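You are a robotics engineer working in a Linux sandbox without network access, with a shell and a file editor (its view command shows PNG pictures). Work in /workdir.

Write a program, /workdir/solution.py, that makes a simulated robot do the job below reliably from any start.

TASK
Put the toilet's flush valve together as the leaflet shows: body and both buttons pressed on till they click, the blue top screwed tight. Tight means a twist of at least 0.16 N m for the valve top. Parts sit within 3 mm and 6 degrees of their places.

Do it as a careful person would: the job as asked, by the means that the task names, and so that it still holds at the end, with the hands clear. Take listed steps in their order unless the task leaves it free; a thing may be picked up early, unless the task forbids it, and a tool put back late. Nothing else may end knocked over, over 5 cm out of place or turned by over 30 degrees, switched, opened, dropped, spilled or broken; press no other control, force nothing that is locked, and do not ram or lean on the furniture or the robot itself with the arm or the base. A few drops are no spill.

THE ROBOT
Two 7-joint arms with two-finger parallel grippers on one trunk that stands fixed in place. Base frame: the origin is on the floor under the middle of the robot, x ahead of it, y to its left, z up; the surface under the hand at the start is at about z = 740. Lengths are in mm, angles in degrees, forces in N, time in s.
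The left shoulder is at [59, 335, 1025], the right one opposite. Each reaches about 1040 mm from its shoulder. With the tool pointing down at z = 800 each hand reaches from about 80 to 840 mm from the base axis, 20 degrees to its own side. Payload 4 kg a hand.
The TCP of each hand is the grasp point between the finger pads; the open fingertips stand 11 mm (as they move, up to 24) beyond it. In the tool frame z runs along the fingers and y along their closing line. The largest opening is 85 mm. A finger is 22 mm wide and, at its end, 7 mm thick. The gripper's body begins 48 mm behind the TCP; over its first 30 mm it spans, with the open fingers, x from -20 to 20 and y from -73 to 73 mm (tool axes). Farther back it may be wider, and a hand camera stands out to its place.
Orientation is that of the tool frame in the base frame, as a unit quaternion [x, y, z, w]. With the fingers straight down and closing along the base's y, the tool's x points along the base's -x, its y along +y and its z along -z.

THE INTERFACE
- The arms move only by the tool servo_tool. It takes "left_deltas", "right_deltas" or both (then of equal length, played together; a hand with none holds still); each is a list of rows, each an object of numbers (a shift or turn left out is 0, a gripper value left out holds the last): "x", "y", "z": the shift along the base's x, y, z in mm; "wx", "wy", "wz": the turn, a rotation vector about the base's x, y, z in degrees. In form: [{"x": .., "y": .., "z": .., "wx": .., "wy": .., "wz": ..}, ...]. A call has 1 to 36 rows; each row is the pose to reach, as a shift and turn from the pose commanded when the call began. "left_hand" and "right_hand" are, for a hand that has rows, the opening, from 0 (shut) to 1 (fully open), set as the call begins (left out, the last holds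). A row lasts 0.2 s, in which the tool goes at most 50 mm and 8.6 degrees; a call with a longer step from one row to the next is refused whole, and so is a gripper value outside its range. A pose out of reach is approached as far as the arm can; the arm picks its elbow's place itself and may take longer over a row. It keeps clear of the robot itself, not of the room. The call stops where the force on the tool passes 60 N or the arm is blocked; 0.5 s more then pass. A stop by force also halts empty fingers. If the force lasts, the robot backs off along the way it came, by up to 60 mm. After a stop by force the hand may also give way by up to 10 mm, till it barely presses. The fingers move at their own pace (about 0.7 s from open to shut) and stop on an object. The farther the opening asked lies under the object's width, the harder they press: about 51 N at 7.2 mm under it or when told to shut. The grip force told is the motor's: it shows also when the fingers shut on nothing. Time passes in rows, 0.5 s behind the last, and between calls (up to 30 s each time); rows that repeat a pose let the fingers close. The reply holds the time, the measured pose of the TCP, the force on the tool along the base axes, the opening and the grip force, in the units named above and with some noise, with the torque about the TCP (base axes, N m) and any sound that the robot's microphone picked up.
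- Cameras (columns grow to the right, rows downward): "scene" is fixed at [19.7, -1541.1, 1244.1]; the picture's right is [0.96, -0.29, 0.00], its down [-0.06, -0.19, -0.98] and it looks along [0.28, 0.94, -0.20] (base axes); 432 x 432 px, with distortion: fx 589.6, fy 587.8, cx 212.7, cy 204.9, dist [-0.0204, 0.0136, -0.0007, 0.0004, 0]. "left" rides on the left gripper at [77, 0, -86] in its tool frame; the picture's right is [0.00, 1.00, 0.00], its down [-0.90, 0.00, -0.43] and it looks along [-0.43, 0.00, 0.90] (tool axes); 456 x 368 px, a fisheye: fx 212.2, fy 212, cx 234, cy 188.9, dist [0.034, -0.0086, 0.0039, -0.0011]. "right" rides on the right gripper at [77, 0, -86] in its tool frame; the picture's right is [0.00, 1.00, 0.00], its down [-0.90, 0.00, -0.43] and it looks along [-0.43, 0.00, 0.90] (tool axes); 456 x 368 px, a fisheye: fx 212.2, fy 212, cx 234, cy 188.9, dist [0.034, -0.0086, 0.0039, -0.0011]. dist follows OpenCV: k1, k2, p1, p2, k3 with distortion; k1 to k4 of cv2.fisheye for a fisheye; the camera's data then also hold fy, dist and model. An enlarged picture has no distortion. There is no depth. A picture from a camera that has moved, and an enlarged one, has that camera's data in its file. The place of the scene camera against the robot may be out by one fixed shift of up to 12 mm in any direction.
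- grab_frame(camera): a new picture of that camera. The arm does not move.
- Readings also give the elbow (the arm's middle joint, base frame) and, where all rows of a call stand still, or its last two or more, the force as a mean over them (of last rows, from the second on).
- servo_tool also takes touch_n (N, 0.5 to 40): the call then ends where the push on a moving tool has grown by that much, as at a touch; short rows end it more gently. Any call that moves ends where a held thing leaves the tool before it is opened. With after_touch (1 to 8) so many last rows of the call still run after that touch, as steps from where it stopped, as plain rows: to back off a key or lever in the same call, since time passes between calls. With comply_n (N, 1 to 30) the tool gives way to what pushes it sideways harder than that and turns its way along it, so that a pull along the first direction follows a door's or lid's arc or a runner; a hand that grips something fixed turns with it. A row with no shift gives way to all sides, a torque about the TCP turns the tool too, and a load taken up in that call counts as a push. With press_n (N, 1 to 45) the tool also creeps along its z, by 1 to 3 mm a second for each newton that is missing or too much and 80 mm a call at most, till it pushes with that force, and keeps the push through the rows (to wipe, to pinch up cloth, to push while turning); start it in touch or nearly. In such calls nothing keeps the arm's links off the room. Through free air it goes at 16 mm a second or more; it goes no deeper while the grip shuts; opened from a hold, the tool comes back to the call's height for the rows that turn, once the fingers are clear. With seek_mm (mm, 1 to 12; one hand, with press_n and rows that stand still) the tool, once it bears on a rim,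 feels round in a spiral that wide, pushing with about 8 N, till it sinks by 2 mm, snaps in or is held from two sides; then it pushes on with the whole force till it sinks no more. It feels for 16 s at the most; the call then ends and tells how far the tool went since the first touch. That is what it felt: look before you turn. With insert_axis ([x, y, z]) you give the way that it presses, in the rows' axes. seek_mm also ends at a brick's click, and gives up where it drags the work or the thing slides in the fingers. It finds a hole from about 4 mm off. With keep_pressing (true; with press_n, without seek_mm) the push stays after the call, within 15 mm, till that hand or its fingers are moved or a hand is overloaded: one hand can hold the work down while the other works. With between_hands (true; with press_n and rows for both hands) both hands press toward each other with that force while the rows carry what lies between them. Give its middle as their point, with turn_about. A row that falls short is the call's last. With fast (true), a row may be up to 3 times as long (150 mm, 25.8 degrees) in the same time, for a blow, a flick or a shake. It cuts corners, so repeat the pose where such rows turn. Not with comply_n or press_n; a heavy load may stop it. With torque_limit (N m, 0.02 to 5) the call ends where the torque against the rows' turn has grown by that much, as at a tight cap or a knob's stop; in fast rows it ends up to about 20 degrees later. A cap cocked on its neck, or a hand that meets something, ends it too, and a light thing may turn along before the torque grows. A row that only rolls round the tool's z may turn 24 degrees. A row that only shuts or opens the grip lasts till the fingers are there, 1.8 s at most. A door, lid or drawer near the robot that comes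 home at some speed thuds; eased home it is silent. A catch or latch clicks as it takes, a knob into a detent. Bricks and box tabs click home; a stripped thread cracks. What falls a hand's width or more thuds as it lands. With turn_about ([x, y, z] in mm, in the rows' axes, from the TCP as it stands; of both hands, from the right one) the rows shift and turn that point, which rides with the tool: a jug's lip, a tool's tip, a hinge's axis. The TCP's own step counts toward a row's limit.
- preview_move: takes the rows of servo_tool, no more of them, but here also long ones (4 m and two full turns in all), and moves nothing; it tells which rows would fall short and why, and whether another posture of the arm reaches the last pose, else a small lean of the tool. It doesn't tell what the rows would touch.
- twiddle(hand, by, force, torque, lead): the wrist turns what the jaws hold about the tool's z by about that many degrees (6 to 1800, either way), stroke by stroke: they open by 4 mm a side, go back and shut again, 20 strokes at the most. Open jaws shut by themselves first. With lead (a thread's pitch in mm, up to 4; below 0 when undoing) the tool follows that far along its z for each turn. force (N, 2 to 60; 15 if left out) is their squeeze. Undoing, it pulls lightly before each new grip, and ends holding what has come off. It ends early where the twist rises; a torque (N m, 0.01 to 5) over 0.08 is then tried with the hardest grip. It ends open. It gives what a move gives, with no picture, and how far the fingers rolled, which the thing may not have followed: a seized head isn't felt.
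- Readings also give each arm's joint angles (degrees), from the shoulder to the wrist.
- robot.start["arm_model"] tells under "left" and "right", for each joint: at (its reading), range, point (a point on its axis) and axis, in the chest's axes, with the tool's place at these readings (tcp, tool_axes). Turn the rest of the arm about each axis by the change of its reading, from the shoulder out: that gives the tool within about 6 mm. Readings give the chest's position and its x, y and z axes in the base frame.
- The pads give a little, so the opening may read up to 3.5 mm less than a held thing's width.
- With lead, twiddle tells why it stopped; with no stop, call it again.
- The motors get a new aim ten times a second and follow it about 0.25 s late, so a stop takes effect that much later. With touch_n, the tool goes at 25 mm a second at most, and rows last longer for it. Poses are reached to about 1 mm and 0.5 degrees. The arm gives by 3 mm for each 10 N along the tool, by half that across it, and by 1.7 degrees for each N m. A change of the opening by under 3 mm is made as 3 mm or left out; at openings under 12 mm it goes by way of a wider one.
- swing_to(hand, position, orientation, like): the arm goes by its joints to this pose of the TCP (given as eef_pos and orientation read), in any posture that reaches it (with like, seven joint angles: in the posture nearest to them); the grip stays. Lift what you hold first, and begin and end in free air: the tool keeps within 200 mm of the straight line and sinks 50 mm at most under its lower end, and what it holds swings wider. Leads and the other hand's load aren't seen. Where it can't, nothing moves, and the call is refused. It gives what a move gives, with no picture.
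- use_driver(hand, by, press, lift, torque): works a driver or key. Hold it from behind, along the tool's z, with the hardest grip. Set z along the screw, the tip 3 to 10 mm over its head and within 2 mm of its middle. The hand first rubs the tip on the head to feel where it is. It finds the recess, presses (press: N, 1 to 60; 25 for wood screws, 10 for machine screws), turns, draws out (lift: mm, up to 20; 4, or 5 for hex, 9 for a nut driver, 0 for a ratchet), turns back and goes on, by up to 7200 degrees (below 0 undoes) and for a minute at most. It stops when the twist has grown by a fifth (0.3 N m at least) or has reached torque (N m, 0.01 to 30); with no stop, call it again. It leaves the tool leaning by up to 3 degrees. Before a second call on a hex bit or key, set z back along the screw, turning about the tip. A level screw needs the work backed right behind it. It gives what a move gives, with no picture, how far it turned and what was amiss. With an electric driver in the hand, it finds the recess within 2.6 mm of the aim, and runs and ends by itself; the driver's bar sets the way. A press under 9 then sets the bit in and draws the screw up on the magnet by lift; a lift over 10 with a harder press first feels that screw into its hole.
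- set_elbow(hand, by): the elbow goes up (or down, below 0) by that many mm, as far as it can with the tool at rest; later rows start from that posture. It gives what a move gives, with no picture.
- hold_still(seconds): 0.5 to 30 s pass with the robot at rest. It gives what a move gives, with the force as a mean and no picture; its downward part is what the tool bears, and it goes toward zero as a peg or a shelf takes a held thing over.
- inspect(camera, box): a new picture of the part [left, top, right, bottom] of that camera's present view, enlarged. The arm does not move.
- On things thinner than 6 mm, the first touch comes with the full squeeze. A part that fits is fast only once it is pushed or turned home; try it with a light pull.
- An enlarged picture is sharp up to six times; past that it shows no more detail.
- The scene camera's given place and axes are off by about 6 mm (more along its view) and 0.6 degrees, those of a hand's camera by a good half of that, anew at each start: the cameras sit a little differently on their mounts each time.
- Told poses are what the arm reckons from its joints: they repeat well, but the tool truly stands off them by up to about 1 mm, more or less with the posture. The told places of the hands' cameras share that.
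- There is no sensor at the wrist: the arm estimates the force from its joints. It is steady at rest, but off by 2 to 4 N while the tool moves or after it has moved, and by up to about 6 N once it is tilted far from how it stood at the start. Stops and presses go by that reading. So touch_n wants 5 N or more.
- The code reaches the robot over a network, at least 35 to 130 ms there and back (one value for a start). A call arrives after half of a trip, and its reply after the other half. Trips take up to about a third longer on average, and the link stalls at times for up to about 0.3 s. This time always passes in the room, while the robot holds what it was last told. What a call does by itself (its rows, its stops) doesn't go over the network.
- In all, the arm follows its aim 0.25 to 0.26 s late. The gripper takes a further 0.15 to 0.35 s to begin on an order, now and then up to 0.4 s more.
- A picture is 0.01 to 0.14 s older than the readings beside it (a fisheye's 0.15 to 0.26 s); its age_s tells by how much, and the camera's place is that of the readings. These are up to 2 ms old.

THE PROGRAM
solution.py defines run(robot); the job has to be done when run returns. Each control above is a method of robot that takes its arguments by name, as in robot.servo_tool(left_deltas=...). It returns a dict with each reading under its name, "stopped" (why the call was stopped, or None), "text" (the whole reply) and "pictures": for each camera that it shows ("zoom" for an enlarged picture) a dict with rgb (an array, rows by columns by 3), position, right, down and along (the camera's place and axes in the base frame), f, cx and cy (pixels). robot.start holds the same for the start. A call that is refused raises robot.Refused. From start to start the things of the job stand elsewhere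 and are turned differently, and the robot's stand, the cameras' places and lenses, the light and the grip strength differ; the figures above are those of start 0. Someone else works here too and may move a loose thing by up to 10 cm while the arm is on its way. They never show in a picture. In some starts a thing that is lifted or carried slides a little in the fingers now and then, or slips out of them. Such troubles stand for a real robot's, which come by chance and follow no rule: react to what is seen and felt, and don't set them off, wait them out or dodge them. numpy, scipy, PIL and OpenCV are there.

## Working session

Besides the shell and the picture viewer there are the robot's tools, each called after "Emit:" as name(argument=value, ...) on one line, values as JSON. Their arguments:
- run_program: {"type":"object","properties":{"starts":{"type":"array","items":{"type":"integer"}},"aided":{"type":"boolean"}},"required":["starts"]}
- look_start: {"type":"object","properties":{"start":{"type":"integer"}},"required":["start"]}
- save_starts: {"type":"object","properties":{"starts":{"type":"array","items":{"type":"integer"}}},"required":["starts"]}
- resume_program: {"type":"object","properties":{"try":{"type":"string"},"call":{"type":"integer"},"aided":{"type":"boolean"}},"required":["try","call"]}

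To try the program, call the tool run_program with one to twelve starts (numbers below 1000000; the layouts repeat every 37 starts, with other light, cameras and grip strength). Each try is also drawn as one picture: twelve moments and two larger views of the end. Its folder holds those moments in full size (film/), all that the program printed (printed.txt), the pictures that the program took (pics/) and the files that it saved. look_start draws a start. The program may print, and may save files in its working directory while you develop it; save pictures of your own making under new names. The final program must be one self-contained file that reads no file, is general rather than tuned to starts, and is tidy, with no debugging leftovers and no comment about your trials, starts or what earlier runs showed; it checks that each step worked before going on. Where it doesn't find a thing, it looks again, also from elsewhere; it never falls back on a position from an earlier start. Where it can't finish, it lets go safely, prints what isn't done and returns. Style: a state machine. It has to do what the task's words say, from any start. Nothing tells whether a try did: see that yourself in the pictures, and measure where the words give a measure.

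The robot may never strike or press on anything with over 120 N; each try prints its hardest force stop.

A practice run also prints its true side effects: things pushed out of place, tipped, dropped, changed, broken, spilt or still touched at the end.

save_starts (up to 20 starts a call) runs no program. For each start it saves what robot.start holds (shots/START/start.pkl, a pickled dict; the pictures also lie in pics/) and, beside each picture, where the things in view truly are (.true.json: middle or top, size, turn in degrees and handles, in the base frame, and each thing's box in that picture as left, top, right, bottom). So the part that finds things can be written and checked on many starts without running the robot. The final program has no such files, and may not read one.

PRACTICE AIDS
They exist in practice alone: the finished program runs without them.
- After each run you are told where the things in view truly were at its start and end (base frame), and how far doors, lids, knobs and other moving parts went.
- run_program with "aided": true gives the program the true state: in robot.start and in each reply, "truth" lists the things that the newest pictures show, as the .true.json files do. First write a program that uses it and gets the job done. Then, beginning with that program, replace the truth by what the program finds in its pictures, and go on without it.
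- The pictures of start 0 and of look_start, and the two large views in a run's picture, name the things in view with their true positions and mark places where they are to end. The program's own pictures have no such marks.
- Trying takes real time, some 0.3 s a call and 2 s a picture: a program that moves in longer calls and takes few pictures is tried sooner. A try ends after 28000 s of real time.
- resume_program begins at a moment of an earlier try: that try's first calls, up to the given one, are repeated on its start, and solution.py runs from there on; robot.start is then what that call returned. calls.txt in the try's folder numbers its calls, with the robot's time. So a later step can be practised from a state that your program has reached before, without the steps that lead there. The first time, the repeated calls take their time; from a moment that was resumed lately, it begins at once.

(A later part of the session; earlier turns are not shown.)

```bash
cd /workdir && cat src/d_vision.py src/g_finding.py
```

```text
# ------------------------------------------------------------------------------------------------------ vision

BINS = 8
NOISE, FLOOR, SIGMA = 3.5, 0.015, 1.2


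class Camera:
    """A fisheye or, for an enlarged picture, a pinhole camera at a pose: right, down and along."""

    def __init__(self, shot, pose):
        self.pose, self.eye = pose, pose.point
        self.focal = np.array([shot["f"], shot.get("fy", shot["f"])])
        self.centre = np.array([shot["cx"], shot["cy"]])
        self.fisheye = shot["dist"] if shot.get("model") == "fisheye" else None
        self.extent = np.array(shot["rgb"].shape[1::-1])

    def project(self, points):
        local = self.pose.local(points)
        if self.fisheye is None:
            return local[..., :2] / np.maximum(local[..., 2:], 1e-3) * self.focal + self.centre
        off = np.maximum(np.hypot(local[..., 0], local[..., 1]), 1e-9)
        theta = np.minimum(np.arctan2(off, local[..., 2]), 1.4)
        return local[..., :2] * (theta * self.bending(theta) / off)[..., None] * self.focal + self.centre

    def bending(self, theta):
        return np.polyval([*self.fisheye[::-1], 1], theta ** 2)

    def ray(self, pixels):
        xy = (pixels - self.centre) / self.focal
        ahead = np.ones(xy.shape[:-1] + (1,))
        if self.fisheye is not None:
            bent = theta = np.maximum(length(xy), 1e-9)[..., None]
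            for _ in range(4):
                theta = bent / self.bending(theta)
            xy, ahead = xy / bent * np.sin(theta), np.cos(theta)
        return unit(np.concatenate([xy, ahead], -1) @ self.pose.frame.T)

    def scale(self, point):
        """Pixels for a millimetre at a point."""
        depth = length(point - self.eye) if self.fisheye is not None else self.pose.local(point)[2]
        return self.focal[0] / max(depth, 1)

    def cells(self, points):
        """The row and column at which points fall, kept inside the picture."""
        pixels = np.clip(self.project(points) + 0.5, 0, self.extent - 1).astype(int)
        return pixels[..., 1], pixels[..., 0]


def pose_of(shot):
    return Pose(np.array(shot["position"], float), np.column_stack([shot["right"], shot["down"], shot["along"]]))


class Picture(Camera):
    """A hand camera's picture, with its edges and colour maps. The balls (x, y, z, radius) are the hand."""

    def __init__(self, shot, pose, balls=(), gain=1.0):
        super().__init__(shot, pose)
        self.rgb, self.gain, self.balls = shot["rgb"].astype(np.float32), gain, balls

    @cached_property
    def free(self):
        """How far each pixel sees before it meets the hand; zero outside the lens's circle."""
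        rays = self.ray(np.indices(self.extent[::-1] // 4 + 1)[::-1].transpose(1, 2, 0) * 4.0)
        free = np.where(rays @ self.pose.along > 0.48, 1e4, 0)
        for *centre, radius in self.balls:
            offset = centre - self.eye
            if length(offset) > 1.5 * radius:
                covered = rays @ offset > np.sqrt(offset @ offset - radius ** 2)
                free[covered] = np.minimum(free[covered], length(offset))
        rows, columns = (np.indices(self.extent[::-1]) + 2) // 4
        return free[np.minimum(rows, len(free) - 1), np.minimum(columns, free.shape[1] - 1)]

    def shows(self, points):
        rows, columns = self.cells(points)
        inside = (rows > 1) & (columns > 1) & (rows < self.extent[1] - 2) & (columns < self.extent[0] - 2)
        return inside & (self.free[rows, columns] > length(points - self.eye))

    def trace(self, points, directions):
        """Where curve points fall in the picture, and the normals of the curve there."""
        pixels = self.project(points)
        along = unit(self.project(points + 0.05 * directions) - pixels)
        return pixels, along[:, ::-1] * [1, -1]

    @cached_property
    def edges(self):
        """Edge points to a fraction of a pixel, and their normals."""
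        image = cv2.GaussianBlur(self.rgb, (0, 0), 0.8 if self.fisheye is not None else SIGMA)
        gx, gy = cv2.Sobel(image, -1, 1, 0) / 8, cv2.Sobel(image, -1, 0, 1) / 8
        xx, xy, yy = (gx * gx).mean(-1), (gx * gy).mean(-1), (gy * gy).mean(-1)
        strength = np.sqrt((xx + yy + np.hypot(xx - yy, 2 * xy)) / 2)
        slope = np.arctan2(2 * xy, xx - yy) / 2
        nx, ny = np.cos(slope), np.sin(slope)
        y, x = np.indices(strength.shape, np.float32)
        ahead, behind = (cv2.remap(strength, x + s * nx, y + s * ny, cv2.INTER_LINEAR) for s in (1, -1))
        contrast = self.contrast = strength / (image.mean(-1) + 60)
        ridge = (strength > ahead) & (strength >= behind) & (contrast > np.clip(NOISE * np.median(contrast), FLOOR, 0.03))
        _, labels, stats, _ = cv2.connectedComponentsWithStats(np.uint8(ridge))
        keep = (labels > 0) & (stats[labels, cv2.CC_STAT_AREA] >= 8)
        normals = np.column_stack([nx[keep], ny[keep]])
        offset = (behind - ahead)[keep] / (2 * (ahead + behind - 2 * strength)[keep])
        return np.column_stack([x[keep], y[keep]]) + offset[:, None] * normals, normals

    @cached_property
    def edge_tree(self):
        return cKDTree(self.edges[0])

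    @cached_property
    def edge_gaps(self):
        """For each band of directions, the distance from every pixel to the nearest edge that runs that way."""
        points, normals = self.edges
        x, y = np.clip(np.rint(points).astype(int), 0, self.extent - 1).T
        gaps = []
        for band in range(BINS):
            alike = abs(normals @ heading(180 * band / BINS)[:2]) > np.cos(0.9 * np.pi / BINS)
            blank = np.ones(self.extent[::-1], np.uint8)
            blank[y[alike], x[alike]] = 0
            gaps.append(cv2.distanceTransform(blank, cv2.DIST_L2, 3))
        return np.array(gaps)

    @cached_property
    def tones(self):
        """The logarithms of red, green and blue, with the camera's colour cast taken out."""
        return np.log(cv2.GaussianBlur(self.rgb, (0, 0), 0.7) * self.gain + 6).transpose(2, 0, 1)

    @cached_property
    def colours(self):
        """For each of the parts' colours, how much every pixel looks like it."""
        r, g, b = self.tones
        red, yellow = r - g, g - b
        grey = ramp(red + yellow, 0.42, 0.25) * ramp(red + yellow, -0.55, -0.35)
        return np.array([ramp(red, 0.35, 0.55) * ramp(yellow, 0.1, 0.3),
                         ramp(yellow, 0.55, 0.8) * ramp(red, 0.55, 0.4),
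                         ramp(red + yellow, -0.2, -0.5),
                         grey * ramp(g, np.log(45), np.log(85)),
                         grey * ramp(g, np.log(150), np.log(95))])

    def agreement(self, sketch, slack, shifts=np.zeros((1, 3))):
        """How well the picture bears out a sketch's edges (within slack pixels) and colours, for each shift."""
        _, normals = self.trace(sketch.points, sketch.directions)
        bands = np.rint(np.arctan2(normals[:, 1], normals[:, 0]) / np.pi * BINS).astype(int) % BINS
        gaps = self.edge_gaps[(bands, *self.cells(sketch.points + shifts[:, None]))]
        paint = self.colours[(sketch.colours, *self.cells(sketch.spots + shifts[:, None]))]
        paint = [paint[:, sketch.colours == colour].mean(-1) for colour in set(sketch.colours)]
        edges = ramp(gaps, 1.5 * slack, 0.5 * slack).sum(-1) / max(len(bands), 30)
        return edges * (0.3 + 0.7 * np.mean(paint or [0.6], axis=0))

    def pair(self, pixels, normals, gate):
        """Matches curve points with the edge points that are nearest to them and to no other curve."""
        points, edge_normals = self.edges
        if min(len(points), len(pixels)) < 8:
            return np.zeros(0, int), np.zeros((0, 2))
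        _, nearest = self.edge_tree.query(pixels, min(len(points), int(6 * gate) + 6))
        offsets = points[nearest] - pixels[:, None]
        cost = np.where(abs((edge_normals[nearest] * normals[:, None]).sum(-1)) > 0.93, length(offsets), np.inf)
        rows = np.flatnonzero(cost.min(1) < gate + 1)
        chosen = nearest[rows, cost[rows].argmin(1)]
        gap = abs(((points[chosen] - pixels[rows]) * normals[rows]).sum(-1))
        _, rivals = cKDTree(pixels).query(points[chosen], 4)
        rival_gap = abs(((points[chosen, None] - pixels[rivals]) * normals[rivals]).sum(-1))
        alike = abs((normals[rivals] * normals[rows, None]).sum(-1)) > 0.93
        keep = ~(alike & (rival_gap < gap[:, None] - 0.7) & (rival_gap < 0.6 * gap[:, None])).any(1)
        return rows[keep], points[chosen[keep]]

    def register(self, sketch, prior, gates):
        """The shift and rotation that lay a sketch on the picture's edges.

        prior(shift, rotation) gives further residuals, in standard deviations; gates are shrinking pixel distances.
        """
        pivot = sketch.points.sum(axis=0) / max(len(sketch.points), 1)

        def motion(values):
            rotation = rotation_of(values[3:])
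            return pivot + values[:3] - rotation @ pivot, rotation

        def residuals(values):
            shift, rotation = motion(values)
            gaps = ((self.project(sketch.points[rows] @ rotation.T + shift) - targets) * normals[rows]).sum(-1)
            return np.concatenate([gaps * weights, prior(shift, rotation)])

        values = np.zeros(6)
        for gate in gates:
            shift, rotation = motion(values)
            pixels, normals = self.trace(sketch.points @ rotation.T + shift, sketch.directions @ rotation.T)
            rows, targets = self.pair(pixels, normals, gate)
            gaps = ((pixels[rows] - targets) * normals[rows]).sum(-1)
            weights = np.clip(1 - (gaps / gate) ** 2, 0, 1) * 30 / gate / np.sqrt(max(len(rows), 50))
            now = residuals(values)
            jacobian = np.column_stack([(residuals(values + step) - now) / 1e-3 for step in 1e-3 * np.eye(6)])
            values = values - np.linalg.solve(jacobian.T @ jacobian + 0.02 * np.eye(6), jacobian.T @ now)
        return motion(values)


@dataclass
class Sketch:
    """What a thing should look like: points on its edges with their directions, and spots with their colours."""
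    points: np.ndarray
    directions: np.ndarray
    spots: np.ndarray = field(default_factory=lambda: np.zeros((0, 3)))
    colours: np.ndarray = field(default_factory=lambda: np.zeros(0, int))


def sketch_of(picture, solid, others=()):
    frame = axes_of(solid.axis, np.cross(solid.axis, picture.eye - solid.foot))
    eye = (picture.eye - solid.foot) @ frame
    points, directions = solid.shape.outline(eye)
    spots, normals, colours = solid.shape.paint
    facing = (normals * unit(eye - spots)).sum(-1) > 0.2
    spots, colours = spots[facing], colours[facing]
    both = solid.foot + np.vstack([points, spots]) @ frame.T
    seen = picture.shows(both)
    for other in (solid, *others):
        seen &= ~other.hides(both, picture.eye)
    on_edge, on_spot = np.split(seen, [len(points)])
    return Sketch(both[:len(points)][on_edge], directions[on_edge] @ frame.T, both[len(points):][on_spot],
                  colours[on_spot])


def refine(picture, solid, prior, others=()):
    """Draws a solid onto the picture's edges and scores it. prior(solid) gives residuals in standard deviations."""
    wide = max(4.0, 0.1 * solid.shape.size * picture.scale(solid.middle))
    for gates in (np.geomspace(wide, 2.5, 6), np.geomspace(2.5, 1.3, 4)):
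        solid = solid.moved(*picture.register(sketch_of(picture, solid, others),
                                              lambda *motion: prior(solid.moved(*motion)), gates))
    score = picture.agreement(sketch_of(picture, solid, others), 1.5)[0]
    return replace(solid, score=score / (1 + (np.square(prior(solid)).sum() / 40) ** 2))


def fit(picture, guesses, reach, prior, others=(), tries=6):
    """The best match among guessed solids, each shifted by up to reach along x, y and z and then refined."""
    ranked = []
    for guess in guesses:
        scale = picture.scale(guess.middle)
        step = max(1.5 / scale, 0.06 * guess.shape.size, reach[0] / 14)
        sight = unit(guess.middle - picture.eye)
        shifts = lattice(reach, [step, step, max(step, 2)])
        shifts[:, :2] += shifts[:, 2:] * sight[:2] / min(sight[2], -0.5)
        sketch = sketch_of(picture, guess, others)
        thin = len(sketch.points) // 120 + 1
        sketch = Sketch(sketch.points[::thin], sketch.directions[::thin], sketch.spots[::3], sketch.colours[::3])
        scores = picture.agreement(sketch, step * scale, shifts) + 1e-6
        ranked += [replace(guess.moved(shifts[best]), score=scores[best])
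                   for best in peaks(scores, shifts, max(1, tries // len(guesses)), 1.5 * step)]
    ranked.sort(key=lambda solid: -solid.score)
    return max((refine(picture, solid, prior, others) for solid in ranked[:tries]), key=lambda solid: solid.score)


def find_pads(picture, tool, opening):
    """How sure it is that a picture shows the finger pads, and how far they seem shifted from where they are."""
    points, directions = pad_outline(opening)
    sketch = Sketch(tool.world(points), directions @ tool.frame.T)
    shifts = lattice([12, 12, 16], [1, 1, 2]) @ picture.pose.frame.T
    scores = picture.agreement(sketch, picture.scale(tool.point), shifts) + 1e-6
    results = []
    for start in shifts[peaks(scores, shifts, 4, 2.5)]:
        shift, _ = picture.register(replace(sketch, points=sketch.points + start),
                                    lambda _, turned: 1e5 * (turned - np.eye(3)).ravel(), np.geomspace(8, 1.5, 8))
        results.append((picture.agreement(sketch, 1.5, (start + shift)[None])[0] / 0.72, start + shift))
    return max(results, key=lambda result: result[0])


# -------------------------------------------------------------------------------------------- board and leaflet

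LEAFLET_SLOPE = heading(0) * np.cos(np.radians(62)) + UP * np.sin(np.radians(62))
LEAFLET_DRAWINGS = [(160, 48, 13, 30), (80, 48, 13, 30), (-20, 70, 22, 52), (-140, 68, 51, 51), (160, 180, 34, 23),
                    (80, 168, 30, 20), (0, 163, 19, 14), (-78, 165, 23, 16), (-157, 190, 15, 40), (134, 128, 12, 9),
                    (160, 96, 13, 10), (80, 225, 17, 10), (-78, 221, 13, 15), (0, 215, 6, 21)]


def board_border():
    """Points on the board's edges and the directions that lead off it."""
    corners = np.array([[1, 1, 0], [-1, 1, 0], [-1, -1, 0], [1, -1, 0]]) * [*BOARD_HALF, 0]
    points, directions = join([segment(a, b, 25) for a, b in zip(corners, np.roll(corners, -1, 0))])
    return points, np.cross(directions, UP)


def drawing_borders():
    """Points round the leaflet's drawings and the directions that lead off them, from the middle of its lower edge."""
    face = np.array([heading(90), LEAFLET_SLOPE])
    rings = [(circle(1, 0, 18 / max(a, b))[0][:, :2], np.array([u, v]), np.array([a, b]))
             for u, v, a, b in LEAFLET_DRAWINGS]
    return join([((middle + ring * half) @ face + 2 * UP, unit(ring / half) @ face) for ring, middle, half in rings])


def find_plate(pictures, border, guess, reach, step):
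    """How clearly a border is darker inside than outside, at its best pose near a guess. reach, step: x, y, yaw."""
    points, outward = border

    def contrast(moves, gap):
        total, count = np.zeros(len(moves)), np.zeros(len(moves))
        for yaw, picture in product(np.unique(moves[:, 2]), pictures):
            these = moves[:, 2] == yaw
            origins, frame = guess.world(moves[these] * LEVEL)[:, None], turn(UP, yaw) @ guess.frame
            inner, outer = (origins + (points + side * outward) @ frame.T for side in (-gap, gap))
            seen = picture.shows(outer) & picture.shows(inner)
            rise = picture.tones[2][picture.cells(outer)] - picture.tones[2][picture.cells(inner)]
            total[these] += (np.clip(rise / 0.3, -1, 1) * seen).sum(-1)
            count[these] += seen.sum(-1)
        return total / (count + 0.25 * len(points))

    moves = lattice(reach, step)
    results = []
    for move in moves[peaks(contrast(moves, 0.8 * step[0]) + 1, moves / step, 6, 2)]:
        for share in (0.5, 0.5, 0.25, 0.25, 0.12):
            near = move + lattice([2, 2, 2], [1, 1, 1]) * step * share
            scores = contrast(near, max(3.5, 1.2 * share * step[0]))
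            move = near[scores.argmax()]
        results.append((scores.max(), Pose(guess.world(move * LEVEL), turn(UP, move[2]) @ guess.frame)))
    return max(results, key=lambda result: result[0])


# ------------------------------------------------------------------------------------------------ finding parts

REVERSIBLE = (WASHER, FLOAT)


def likelihood(picture, shape, spots):
    """For spots on the table, how rich the picture is around them in edges and in a shape's colours."""
    cells = picture.cells(spots)
    sizes = 1.7 * shape.size * picture.focal[0] / np.maximum(picture.pose.local(spots)[:, 2], 100)
    windows = np.int32(1.3 ** np.rint(np.log(sizes) / np.log(1.3))) | 1

    def share(image):
        means = {window: cv2.blur(np.float32(image), (window, window))[cells] for window in set(windows)}
        return sum(mean * (windows == window) for window, mean in means.items())

    edges = np.mean([np.sqrt(ramp(share(gaps < 1) * windows, 0, 2.5)) for gaps in picture.edge_gaps], axis=0)
    colours = [np.sqrt(ramp(share(picture.colours[colour]), 0, 0.4)) for colour in set(shape.paint[2])]
    return edges * (0.2 + np.prod(colours, axis=0) ** (1 / len(colours))) * picture.shows(spots)


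def resting_poses(shape, spot):
    """The ways in which a shape may stand, lean or lie at a spot."""
    slender = shape.height > 2.5 * shape.radius
    tilts = (0, 24, 50, 93, 180) if slender else (0, 15, 32, 90, 160, 180)
    tilts = [tilt for tilt in tilts if tilt < 120 or shape not in REVERSIBLE]
    spacing = 15 if slender else 26
    counts = [max(1, round(360 / spacing * np.sin(np.radians(tilt)))) for tilt in tilts]
    return [Solid(shape, spot, turn(heading(360 * index / count), tilt) @ UP).set_on(spot)
            for tilt, count in zip(tilts, counts) for index in range(count)]


def soft(residuals, limit):
    """Residuals that level off, for what is likely but not certain."""
    residuals = np.atleast_1d(residuals)
    return residuals / np.sqrt(1 + residuals @ residuals / limit ** 2)


def at_rest(low, high, propped):
    """A prior for a solid that rests between two heights: likely standing or lying flat, unless it may be propped."""
    def prior(solid):
        bottom, rise = solid.skin[:, 2].min(), solid.axis[2]
        slope = -0.1 if solid.shape is TUBE else 0.0
        lean = solid.axis[:2] / 0.006 if abs(rise) > 0.7 else [(rise - slope) / 0.02, 0]
        return np.concatenate([soft((bottom - np.clip(bottom, low, high)) / 1.5, 4.5),
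                               soft(lean, 3.8 if propped else 5), [3.0 * (rise < -0.7)]])
    return prior


def near(expected, spread, tilt):
    """A prior for a solid near an expected one; spread is along x, y and z, tilt in degrees."""
    return lambda solid: np.concatenate([(solid.foot - expected.foot) / spread,
                                         np.degrees(solid.axis - expected.axis) / tilt])


def in_hand(tool, expected):
    """A prior for a load: centred between the pads, and likely but not certain to be as it was gripped."""
    def prior(solid):
        held = tool.take(solid)
        return np.concatenate([[held.middle[1] / 0.3, held.axis[1] / 0.008], soft((held.middle - expected.middle) / 2, 3),
                               soft((held.axis - expected.axis) / 0.03, 3)])
    return prior
```

```bash
cd /workdir && cat src/e_arm.py src/f_scene.py
```

```text
# --------------------------------------------------------------------------------------------------------- arm

WRIST = 309.5
STRETCH = (290.0, 718.0)
JOINT_MARGINS = np.array([[6, 6, 6, 14, 6, 6, 6], [6, 6, 6, 4, 6, 6, 6]]).T
CROSS = np.cross(np.eye(3)[:, None], np.eye(3)).transpose(0, 2, 1)


class Chain:
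    """An arm's joints, and how the robot's controller moves them."""

    def __init__(self, model, chest):
        self.zero = np.array(model["at"])
        self.low, self.high = (np.array(model["range"]) + JOINT_MARGINS * [1, -1]).T
        self.points, self.axes = chest.world(model["point"]), unit(model["axis"]) @ chest.frame.T
        self.tool = Pose(chest.world(model["tcp"]), chest.frame @ np.array(model["tool_axes"]).T)
        self.shoulder = self.points[1]
        self.skews = np.tensordot(self.axes, CROSS, 1)

    def place(self, joints):
        """The tool's pose, and a point and the axis of each joint."""
        turns = np.radians(joints - self.zero)[:, None, None]
        steps = np.eye(3) + np.sin(turns) * self.skews + (1 - np.cos(turns)) * self.skews @ self.skews
        frame, shift, points, axes = np.eye(3), np.zeros(3), [], []
        for point, axis, step in zip(self.points, self.axes, steps):
            points.append(frame @ point + shift)
            axes.append(frame @ axis)
            frame = frame @ step
            shift = points[-1] - frame @ point
        return Pose(frame @ self.tool.point + shift, frame @ self.tool.frame), np.array(points), np.array(axes)

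    def follow(self, joints, path):
        """The joint angles at each pose of a path, or None if they come near a limit or have to race."""
        low, high, course = np.minimum(self.low, joints - 1), np.maximum(self.high, joints + 1), [joints]
        for pose in path:
            for _ in range(3):
                tool, points, axes = self.place(joints)
                error = [*(pose.point - tool.point) / 300, *np.radians(turn_between(tool.frame, pose.frame))]
                rates = np.hstack([np.cross(axes, tool.point - points) / 300, axes])
                joints = joints + np.degrees(rates @ np.linalg.solve(rates.T @ rates + 1e-3 * np.eye(6), error))
            if (joints < low).any() or (joints > high).any() or abs(joints - course[-1]).max() > 32:
                return None
            course.append(joints)
        return course

    def links(self, joints):
        """Points along the arm from the shoulder to the hand."""
        tool, points, _ = self.place(joints)
        corners = [points[1], points[3], points[5], tool.backed(220).point]
        return np.concatenate([np.linspace(a, b, count + 1)[1:]
                               for a, b, count in zip(corners, corners[1:], (7, 6, 2))])

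    def within_reach(self, pose):
        """The pose, drawn level toward the shoulder as far as is needed to reach it."""
        wrist = pose.backed(WRIST).point - self.shoulder
        reach = np.sqrt(max((STRETCH[1] - 12) ** 2 - wrist[2] ** 2, 0))
        return pose.shifted(-max(length(wrist * LEVEL) - reach, 0) * unit(wrist * LEVEL))

    def strain(self, pose):
        """How awkward a pose is for the arm, from zero up; infinite where it is out of reach."""
        wrist = pose.backed(WRIST).point - self.shoulder
        if not STRETCH[0] < length(wrist) < STRETCH[1]:
            return np.inf
        outward = unit(unit(wrist * LEVEL) + 1.5 * (1 + pose.along[2]) * UP)
        return (ramp(length(wrist), 660, STRETCH[1]) + ramp(length(wrist), 380, STRETCH[0])
                + 1.5 * ramp(angle(pose.frame[:, 0], outward), 90, 170))


@dataclass(frozen=True, eq=False)
class Stance:
    """An arm's present or planned state. What it holds is given in the tool's axes."""
    arm: "Arm"
    pose: Pose
    joints: np.ndarray
    opening: float
    held: Solid = None

    def balls(self):
        """The hand and its load in the tool's axes: x, y, z and radius, with the room that each is to keep."""
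        balls = hand_balls(round(self.opening))
        balls = np.column_stack([balls[:, :3], balls[:, 3] + balls[:, 4]])
        return balls if self.held is None else np.vstack([balls, np.pad(self.held.skin, [(0, 0), (0, 1)])])


class Arm:
    """Moves one arm, works its fingers and takes its pictures."""

    def __init__(self, robot, name):
        self.robot, self.name, self.side = robot, name, 1 if name == "left" else -1
        start = robot.start
        self.chain = Chain(start["arm_model"][name],
                           Pose(np.array(start["chest position"]), np.array(start["chest axes"]).T))
        self.held, self.snaps = None, 0
        self.read(start)
        self.aim = self.pose
        self.lens = start["pictures"][name]
        self.mount = Pose(self.pose.local(self.lens["position"]), self.pose.frame.T @ pose_of(self.lens).frame)
        self.mount_error, self.mount_score, self.gain = np.zeros(3), 0.0, 1.0

    def read(self, reply):
        point, orientation, force, joints, self.opening = (
            reply[f"{self.name}_{key}"] for key in ("eef_pos", "orientation", "wrist_force", "joint angles", "opening"))
        self.pose = Pose(np.array(point), Rotation.from_quat(orientation).as_matrix())
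        self.force, self.joints = np.array(force), np.array(joints)
        self.snaps += any("snap" in line for line in reply["text"].splitlines() if line.startswith("heard"))
        return reply

    @property
    def stance(self):
        return Stance(self, self.aim, self.joints, self.opening, self.held)

    def rows(self, path):
        return {f"{self.name}_deltas": [
            dict(zip(("x", "y", "z", "wx", "wy", "wz"),
                     map(float, [*pose.point - self.aim.point, *turn_between(self.aim.frame, pose.frame)])))
            for pose in path]}

    def servo(self, path, **options):
        """Plays one call's poses and tells why they were stopped, if they were."""
        stopped = self.read(self.robot.servo_tool(**self.rows(path), **options))["stopped"]
        self.aim = self.pose if stopped else path[-1]
        return stopped

    def travel(self, path):
        """Follows a path through free air."""
        path = path + path[-1:]
        for start in range(0, len(path), 20):
            stretch = path[start:start + 20]
            if "fall short" in self.robot.preview_move(**self.rows(stretch))["text"]:
                raise Setback(f"the {self.name} arm cannot follow its path")
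            if self.servo(stretch) or self.pose.gap(self.aim) > 12:
                self.aim = self.pose
                raise Setback(f"the {self.name} arm was stopped on its way")
        self.settle(0.3)

    def settle(self, share=1.0):
        """Brings the reckoned aim toward the measured pose, to which it is close whenever nothing is touched."""
        turned = rotation_of(share * turn_between(self.aim.frame, self.pose.frame))
        self.aim = Pose(self.aim.point + share * (self.pose.point - self.aim.point), turned @ self.aim.frame)

    def step(self, pose):
        """A short straight move, which may begin or end in touch with something."""
        return self.servo(self.aim.line(pose) + [pose])

    def feel(self, pose, force=6.5):
        """Goes straight toward a pose until it touches something, and tells how far short it ended."""
        self.servo(self.aim.line(pose), touch_n=force)
        return length(pose.point - self.pose.point)

    def grip(self, opening):
        self.servo([self.aim], **{f"{self.name}_hand": float(np.clip(opening / FULL_OPENING, 0, 1))})

    def swing(self, pose, joints):
        self.read(self.robot.swing_to(hand=self.name, position=pose.point.tolist(), like=list(joints),
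                                      orientation=Rotation.from_matrix(pose.frame).as_quat().tolist()))
        self.aim = self.pose

    def picture(self, shot):
        balls = hand_balls(round(self.opening))
        return Picture(shot, pose_of(shot).shifted(self.pose.frame @ self.mount_error),
                       np.column_stack([self.pose.world(balls[:, :3]), balls[:, 3] + 0.5]), self.gain)

    def zoom(self, point, radius):
        """An enlarged picture of what lies within a radius of a point."""
        camera = Camera(self.lens, Pose(self.pose.world(self.mount.point + self.mount_error),
                                        self.pose.frame @ self.mount.frame))
        half = np.clip(camera.focal[0] * np.arctan(radius / length(point - camera.eye)), 38, 170)
        middle = np.clip(camera.project(point), half, camera.extent - half)
        box = np.rint([*middle - half, *middle + half]).astype(int).tolist()
        return self.picture(self.robot.inspect(camera=self.name, box=box)["pictures"]["zoom"])

    def calibrate(self):
        """Measures where the camera truly sits, from where it sees the finger pads."""
        self.grip(50)
        score, shift = find_pads(self.zoom(self.pose.world([0, 0, 5]), 45), self.pose, self.opening)
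        if score > max(self.mount_score, 0.5):
            self.mount_score, self.mount_error = score, self.mount_error - shift @ self.pose.frame


# ---------------------------------------------------------------------------------------------------- planning

DOWN = np.diag([-1.0, 1.0, -1.0])
TRAVEL_ROOM = 12.0
LINK_RADIUS = 62.0
PEG_AT = (-70, 120, 0)


@dataclass(frozen=True)
class Grip:
    """A way to hold a solid.

    The fingers cross its axis at a height and pass it by depth. The tool leans away from the axis, with the camera
    toward the solid's top if lean is above zero. Slack is how far from upright the solid has to be set down.
    """
    width: float
    opening: float
    height: float
    depth: float
    lean: float = 0.0
    slack: float = 0.0
    cost: float = 0.0

    def pose(self, solid, side):
        """The tool's pose with the fingers closing as nearly as possible along side."""
        x, side, axis = axes_of(solid.axis, side).T
        along = -np.cos(np.radians(self.lean)) * axis - np.sin(np.radians(self.lean)) * x
        return Pose(solid.at(self.height) + (self.depth - tip_reach(self.width)) * along, axes_of(along, side))


@dataclass(frozen=True, eq=False)
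class Goal:
    """Where a load is to be set, from how far above it is lowered, and from how far aside the place is looked at."""
    spot: np.ndarray
    entry: float
    aside: float = 0.0
    slack: float = 0.0
    cost: float = 0.0

    def pose(self, held, side):
        """The tool's pose that sets the load there, with the fingers closing along side."""
        toward = unit(np.cross(held.axis, -UP))
        upward = turn(toward, min(self.slack, angle(held.axis, -UP))) @ held.axis
        frame = axes_of(UP, side) @ axes_of(upward, heading(90)).T
        turned = held.moved(np.zeros(3), frame)
        return Pose(turned.set_on(self.spot).foot - turned.foot, frame)

    def lookout(self, pose):
        return pose.shifted(self.entry * UP - self.aside * unit(pose.frame[:, 0] * LEVEL))


def standoff(pose, solid):
    """The pose backed off so far that the camera sees the whole solid past the fingertips."""
    return pose.backed(max(52 - pose.local(solid.skin)[:, 2].min(), 30))


class Scene:
    """What stands on the table, and the ways that the arms can take among it."""

    def __init__(self, arms, board, leaflet):
        self.arms, self.board, self.leaflet = arms, board, leaflet
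        self.things = {PEG: Solid(PEG, board.world(PEG_AT), UP)}

    def off_board(self, points):
        """How far points lie beyond the board's edges; below zero on it."""
        return outside(*np.moveaxis(abs(self.board.local(points)[..., :2]) - BOARD_HALF, -1, 0))

    def off_leaflet(self, points):
        x, y, z = np.moveaxis(self.leaflet.local(points), -1, 0)
        return outside(np.maximum(z * LEAFLET_SLOPE[0] - x * LEAFLET_SLOPE[2] - 4, np.maximum(z - 272, x - 205)),
                       abs(y) - 218)

    def distance(self, points, without=()):
        """From points to the nearest thing. Whatever lies beyond the table, ahead or left, is taken to be tall."""
        x, y, _ = np.moveaxis(self.board.local(points), -1, 0)
        z = points[..., 2]
        trunk = outside(length(points[..., :2]) - 110, z - 1100)
        beyond = outside(np.minimum(400 - x, 500 - y), z - 950)
        board = outside(self.off_board(points) - 3, z - BOARD_Z)
        low, high = points.reshape(-1, 3).min(0), points.reshape(-1, 3).max(0)
        near = [solid.distance(points) for key, solid in self.things.items() if key not in without
                and length(solid.middle - np.clip(solid.middle, low, high)) < solid.shape.size + 90]
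        return np.min([z - TABLE_Z, board, trunk, beyond, self.off_leaflet(points), *near], axis=0)

    def room(self, stance, poses, without=()):
        """The clearance of the hand and its load at each of the poses."""
        balls = stance.balls()
        points = np.array([pose.world(balls[:, :3]) for pose in poses])
        return (self.distance(points, without) - balls[:, 3]).min(-1)

    def room_between_arms(self, stance, path, links):
        other = next(arm for arm in self.arms if arm is not stance.arm).stance
        hand, other_hand = stance.balls(), other.balls()
        mine = [(np.concatenate([pose.world(hand[:, :3]) for pose in path]), np.tile(hand[:, 3], len(path))),
                (links, LINK_RADIUS)]
        theirs = [(other.pose.world(other_hand[:, :3]), other_hand[:, 3]),
                  (other.arm.chain.links(other.joints), LINK_RADIUS - 10)]
        return min(((cdist(a, b) - b_radii).min(1) - a_radii).min() for a, a_radii in mine for b, b_radii in theirs)

    def follow(self, stance, path, room=None, without=()):
        """The stance after a path, or None if the arm can't take it. With room, the hand has to keep so much."""
        if room is not None:
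            balls = stance.balls()
            points = np.array([pose.world(balls[:, :3]) for pose in [stance.pose, *path]])
            gaps = self.distance(np.linspace(points[1:], points[:-1], 3, endpoint=False), without) - balls[:, 3]
            if gaps.min() < min(room, self.room(stance, [stance.pose], without)[0] - 0.5):
                return None
        course = stance.arm.chain.follow(stance.joints, path)
        if course is None:
            return None
        links = np.concatenate([stance.arm.chain.links(joints) for joints in course[:0:-2]])
        if self.distance(links).min() < LINK_RADIUS or self.room_between_arms(stance, path[::-2], links) < 4:
            return None
        return replace(stance, pose=path[-1], joints=course[-1])

    def route(self, stance, goal):
        """The lowest free path to a pose, straight or up, over and down, and the stance after it; or None."""
        start, chain = stance.pose, stance.arm.chain
        if self.room(stance, [goal])[0] < TRAVEL_ROOM / 2:
            return None
        floor = max(start.point[2], goal.point[2])
        ways = [[]] + [[chain.within_reach(end.shifted((floor + rise - end.point[2]) * UP)) for end in (start, goal)]
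                       for rise in (0, 30, 65, 110, 170)]
        if stance.held is None and length((goal.point - start.point) * LEVEL) > 60:
            ways = [way for way in ways if min(pose.point[2] for pose in way or (start, goal)) > 870]
        room = min(TRAVEL_ROOM, self.room(stance, [goal])[0] - 0.5)
        for long_way, way in product((False, True), ways):
            corners, path = [start, *way, goal], []
            for index, (a, b) in enumerate(zip(corners, corners[1:])):
                if a.gap(b) > 0.01 or not way:
                    path += path[-1:] + a.line(b, long_way and index == len(way) // 2)
            if end := self.follow(stance, path or [goal], room):
                return path or [goal], end
        return None

    def vantage(self, stance, target, distance):
        """A path to a pose from which the camera looks down at a target, or None."""
        chain, options = stance.arm.chain, []
        for yaw in range(0, 360, 15):
            frame = turn(UP, yaw) @ DOWN
            eye = target + distance * unit(UP + 0.12 * frame[:, 0])
            pose = chain.within_reach(Pose(eye - frame @ CAMERA_AT, frame))
            x, y, z = pose.local(target) - CAMERA_AT
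            cost = 6 * abs(x / z + 0.12) + 2 * abs(y / z) + chain.strain(pose) + stance.pose.gap(pose) / 400
            options.append((cost, pose))
        return next((way[0] for pose in cheapest(options, 10) if (way := self.route(stance, pose))), None)

    def grip_room(self, arm, key, grip, poses):
        """The clearance of the open hand at each pose, and of the shut hand from all but the thing it takes."""
        stance = replace(arm.stance, opening=grip.opening, held=None)
        return np.minimum(self.room(stance, poses), self.room(replace(stance, opening=grip.width), poses, [key]))

    def grasps(self, arm, key, grips, steepest=58):
        """The best grip on a thing for each orientation of the tool, as cost and (grip, pose)."""
        solid, best = self.things[key], {}
        sides = solid.pose.world([heading(90 + spin) for spin in range(0, 360, 15)]) - solid.foot
        for grip in grips:
            options = [(spin, grip.pose(solid, side)) for spin, side in enumerate(sides) if abs(side[2]) < 0.6]
            options = [(spin, pose) for spin, pose in options if angle(pose.along, -UP) < steepest]
            rooms = self.grip_room(arm, key, grip, [pose for _, pose in options]) if options else []
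            for (spin, pose), room in zip(options, rooms):
                if room > 0.8:
                    cost = (grip.cost + (angle(pose.along, -UP) / 45) ** 2 + 2 * abs(pose.frame[2, 1])
                            + ramp(room, 5, 0) + arm.chain.strain(standoff(pose, solid)) + arm.chain.strain(pose)
                            + arm.aim.gap(pose) / 600)
                    if cost < best.get((grip.lean, spin), [np.inf])[0]:
                        best[grip.lean, spin] = cost, (grip, pose)
        return list(best.values())

    def lift(self, stance, key):
        """The pose straight above, at which a load that has just been gripped is free, and the stance there."""
        for rise in (24, 40, 60, 100):
            pose = stance.pose.shifted(rise * UP)
            if self.room(stance, [pose], [key])[0] > TRAVEL_ROOM + 3:
                return self.follow(stance, stance.pose.line(pose))
        return None

    def delivery(self, stance, goals):
        """A path to the lookout over the easiest goal, that goal and the pose at it; or None."""
        chain, options = stance.arm.chain, []
        for goal, yaw in product(goals, range(0, 360, 15)):
            pose = goal.pose(stance.held, heading(yaw))
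            strain = chain.strain(pose.shifted(goal.entry * UP)) + chain.strain(pose)
            options.append((goal.cost + strain + stance.pose.gap(pose) / 400, (goal, pose)))
        options = [(cost, choice) for cost, choice in sorted(options, key=lambda option: option[0])[:48]
                   if cost < np.inf]
        opened = replace(stance, opening=stance.opening + RELEASE, held=None)
        rooms = self.room(opened, [pose for _, (_, pose) in options]) if options else []
        options = [(cost + 2 * ramp(room, 4, 0), choice) for (cost, choice), room in zip(options, rooms) if room > 0.3]
        for goal, pose in cheapest(options, 6):
            way, over = self.route(stance, goal.lookout(pose)), pose.shifted(goal.entry * UP)
            if way and self.follow(way[1], way[1].pose.line(over) + over.line(pose)):
                return way[0], goal, pose
        return None

    def free_spots(self, key, room):
        """Clear spots on the board near a thing and handy for both arms, as cost and spot."""
        spots = self.board.world(lattice([110, 240, 0], [20, 20, 1]))
        others = [solid.distance(spots + 8 * UP) for other, solid in self.things.items() if other is not key]
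        gaps = np.min([self.off_leaflet(spots), *others], axis=0)
        far = np.max([length((spots - arm.chain.shoulder) * LEVEL) for arm in self.arms], axis=0)
        costs = (length((spots - self.things[key].middle) * LEVEL) / 250 + 2 * ramp(gaps, room + 70, room)
                 + 3 * ramp(far, 630, 760) + 1.5 * ramp(self.off_board(spots), -80, -30))
        return [(costs[best], spots[best]) for best in peaks((gaps > room) / (1 + costs), spots, 8, 55)]


def cheapest(options, count):
    """The choices with the lowest finite costs, from pairs of cost and choice."""
    return [choice for cost, choice in sorted(options, key=lambda option: option[0])[:count] if cost < np.inf]


RELEASE = 12.0
```

```bash
cd /workdir; cat dev_survey.py; cat vis.py truth.py surv.py
```

```text
def run(robot):
    import pickle
    arms=[Arm(robot,'left'),Arm(robot,'right')]
    P=[a.picture(a.lens) for a in arms]
    s1,board=find_plate(P,board_border(),Pose(np.array([550,0,BOARD_Z]),np.eye(3)),[300,300,64],np.array([18,18,4.]))
    s2,leaf=find_plate(P,drawing_borders(),Pose(board.world([220,-130,-8]),board.frame),[90,160,21],np.array([8,8,3.]))
    sc=Scene(arms,board,leaf); out=dict(board=(board.point,board.frame),leaf=(leaf.point,leaf.frame),shots={})
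    T={}
    orig=Arm.picture; last={}
    def picture(self,shot):
        last['s']=(shot,self.pose.point,self.pose.frame,self.opening,self.mount_error.copy(),self.name); return orig(self,shot)
    Arm.picture=picture
    oread=Arm.read
    def read(self,reply):
        for t in reply.get('truth') or []: T[t['name']]=t
        return oread(self,reply)
    Arm.read=read
    for t in robot.start['truth']: T[t['name']]=t
    def park(a):
        pose=Pose(np.array([330,450*a.side,1050.]),turn(UP,90*a.side)@DOWN)
        way=sc.route(a.stance,pose); a.travel(way[0])
    park(arms[1])
    for a in arms:
        target=board.world([0,165*a.side,0])
        t0=robot.hold_still(seconds=.5)['time_s']
        a.travel(sc.vantage(a.stance,target,340)); a.calibrate()
        r=robot.grab_frame(camera=a.name); T.update({t['name']:t for t in r['truth']}); a.picture(r['pictures'][a.name]); out['shots'][a.name+'_wide']=last['s']
        a.zoom(target,215); out['shots'][a.name+'_half']=last['s']
        print(a.name,a.pose.point.round(),a.joints.round(),round(a.mount_score,2),a.mount_error.round(1),round(robot.hold_still(seconds=.5)['time_s']-t0,1))
        for n,t in list(T.items()):
            c=np.array(t['centre'],float)
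            if 'board' in n or 'leaflet' in n or c[2]<700 or c[2]>850 or board.local(c)[1]*a.side<-20 or sc.off_board(c)>100: continue
            a.zoom(c+[3,-2,0],max(t['size'])*.7+14); out['shots'][a.name+'_'+n]=last['s']
        if a is arms[0]: park(a)
    out['truth']=T
    pickle.dump(out,open('survey.pkl','wb'))
import pickle,glob,sys,time,json
for f in sorted(glob.glob('/workdir/src/[a-z]_*.py')): exec(compile(open(f).read(),f,'exec'))
from PIL import Image
def load(n,shift=0.0):
    import os
    if os.path.exists(n+'.pkl'): s=pickle.load(open(n+'.pkl','rb'))
    else:
        s=json.load(open(n+'.json')); s['rgb']=np.array(Image.open(n+'.png').convert('RGB'))
    return Picture(s,pose_of(s).shifted(shift))
def overlay(p,solids,others=(),k=2,text='',edges=True,sk=()):
    im=cv2.resize(np.uint8(255*(p.rgb/255)**.8),None,fx=k,fy=k,interpolation=cv2.INTER_CUBIC)
    if edges:
        for q in ((p.edges[0]+.5)*k-.5).round().astype(int):
            if 0<=q[0]<im.shape[1] and 0<=q[1]<im.shape[0]: im[q[1],q[0]]=(0,255,0)
    for s in [sketch_of(p,s,[o for o in list(others)+list(solids) if o is not s and o.shape is not s.shape]) for s in solids]+list(sk):
        for q in ((p.project(s.points)+.5)*k-.5): cv2.circle(im,(int(q[0]*16),int(q[1]*16)),20,(255,0,0),-1,cv2.LINE_AA,4)
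    im=np.ascontiguousarray(im[::-1,::-1]); cv2.putText(im,text,(4,16),0,.55,(255,255,0),1,cv2.LINE_AA)
    return im
def sheet(ims,cols,out='m.png'):
    h=max(i.shape[0] for i in ims);w=max(i.shape[1] for i in ims);M=np.zeros((h*-(-len(ims)//cols),w*cols,3),np.uint8)
    for k,i in enumerate(ims): M[k//cols*h:k//cols*h+i.shape[0],k%cols*w:k%cols*w+i.shape[1]]=i
    Image.fromarray(M).save(out)
import json,glob,numpy as np,pickle
SHORT={'valve outlet':'outlet','outlet washer':'washer','lift tube':'tube','ring float':'float','valve body':'body','valve top':'top','large flush button':'large button','small flush button':'small button','flush valve board':'board','flush valve leaflet':'leaflet'}
def truth(n):
    T={}
    for f in glob.glob(f'shots/{n}/pics/*true.json'):
        for t in json.load(open(f))['things']: T[SHORT.get(t['name'],t['name'])]=t
    return T
def start(n): return pickle.load(open(f'shots/{n}/start.pkl','rb'))
if __name__=='__main__':
  for n in range(20):
    T=truth(n);b=T['board'];l=T.get('leaflet',dict(yaw=np.nan,size=0));a=np.radians(b['yaw']+90);R=np.array([[np.cos(a),np.sin(a)],[-np.sin(a),np.cos(a)]])
    f=lambda k:(R@(np.array(T[k]['centre'][:2])-b['centre'][:2])).round().astype(int).tolist() if k in T else None
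    print(n,b['centre'][:2],b['yaw'],'leaf',f('leaflet'),l['yaw']-b['yaw'],*[f'{k[:3]}{f(k)}'+(f"/{T[k]['tilt']}" if k in T and T[k]['tilt'] else '') for k in ['outlet','washer','float','tube','body','top','large button','small button']],[k for k in T if k not in SHORT.values()])
from vis import *
from truth import SHORT
SH={s.name:s for s in (OUTLET,WASHER,TUBE,FLOAT,BODY,TOP,LARGE_BUTTON,SMALL_BUTTON)}
def pic(rec,gain=1.0):
    shot,p,R,op,err,name=rec; B=hand_balls(round(op)); pose=Pose(p,R)
    return Picture(shot,pose_of(shot).shifted(R@err),np.column_stack([pose.world(B[:,:3]),B[:,3]+.5]),gain)
S={int(f.split('start')[1].split('/')[0]):pickle.load(open(f,'rb')) for f in sorted(glob.glob('runs/01[45]_*/survey.pkl'))}
for d in S.values(): d['T']={SHORT.get(k,k):v for k,v in d['truth'].items()}
if __name__=='__main__':
    sheet([overlay(pic(d['shots'][h+'_half']),[],k=1,text=f'{n} {h}')[::1] for n,d in S.items() for h in('left','right')],6)
    im=Image.open('m.png'); im.resize((im.width*3//4,im.height*3//4),Image.LANCZOS).save('m.png')
```

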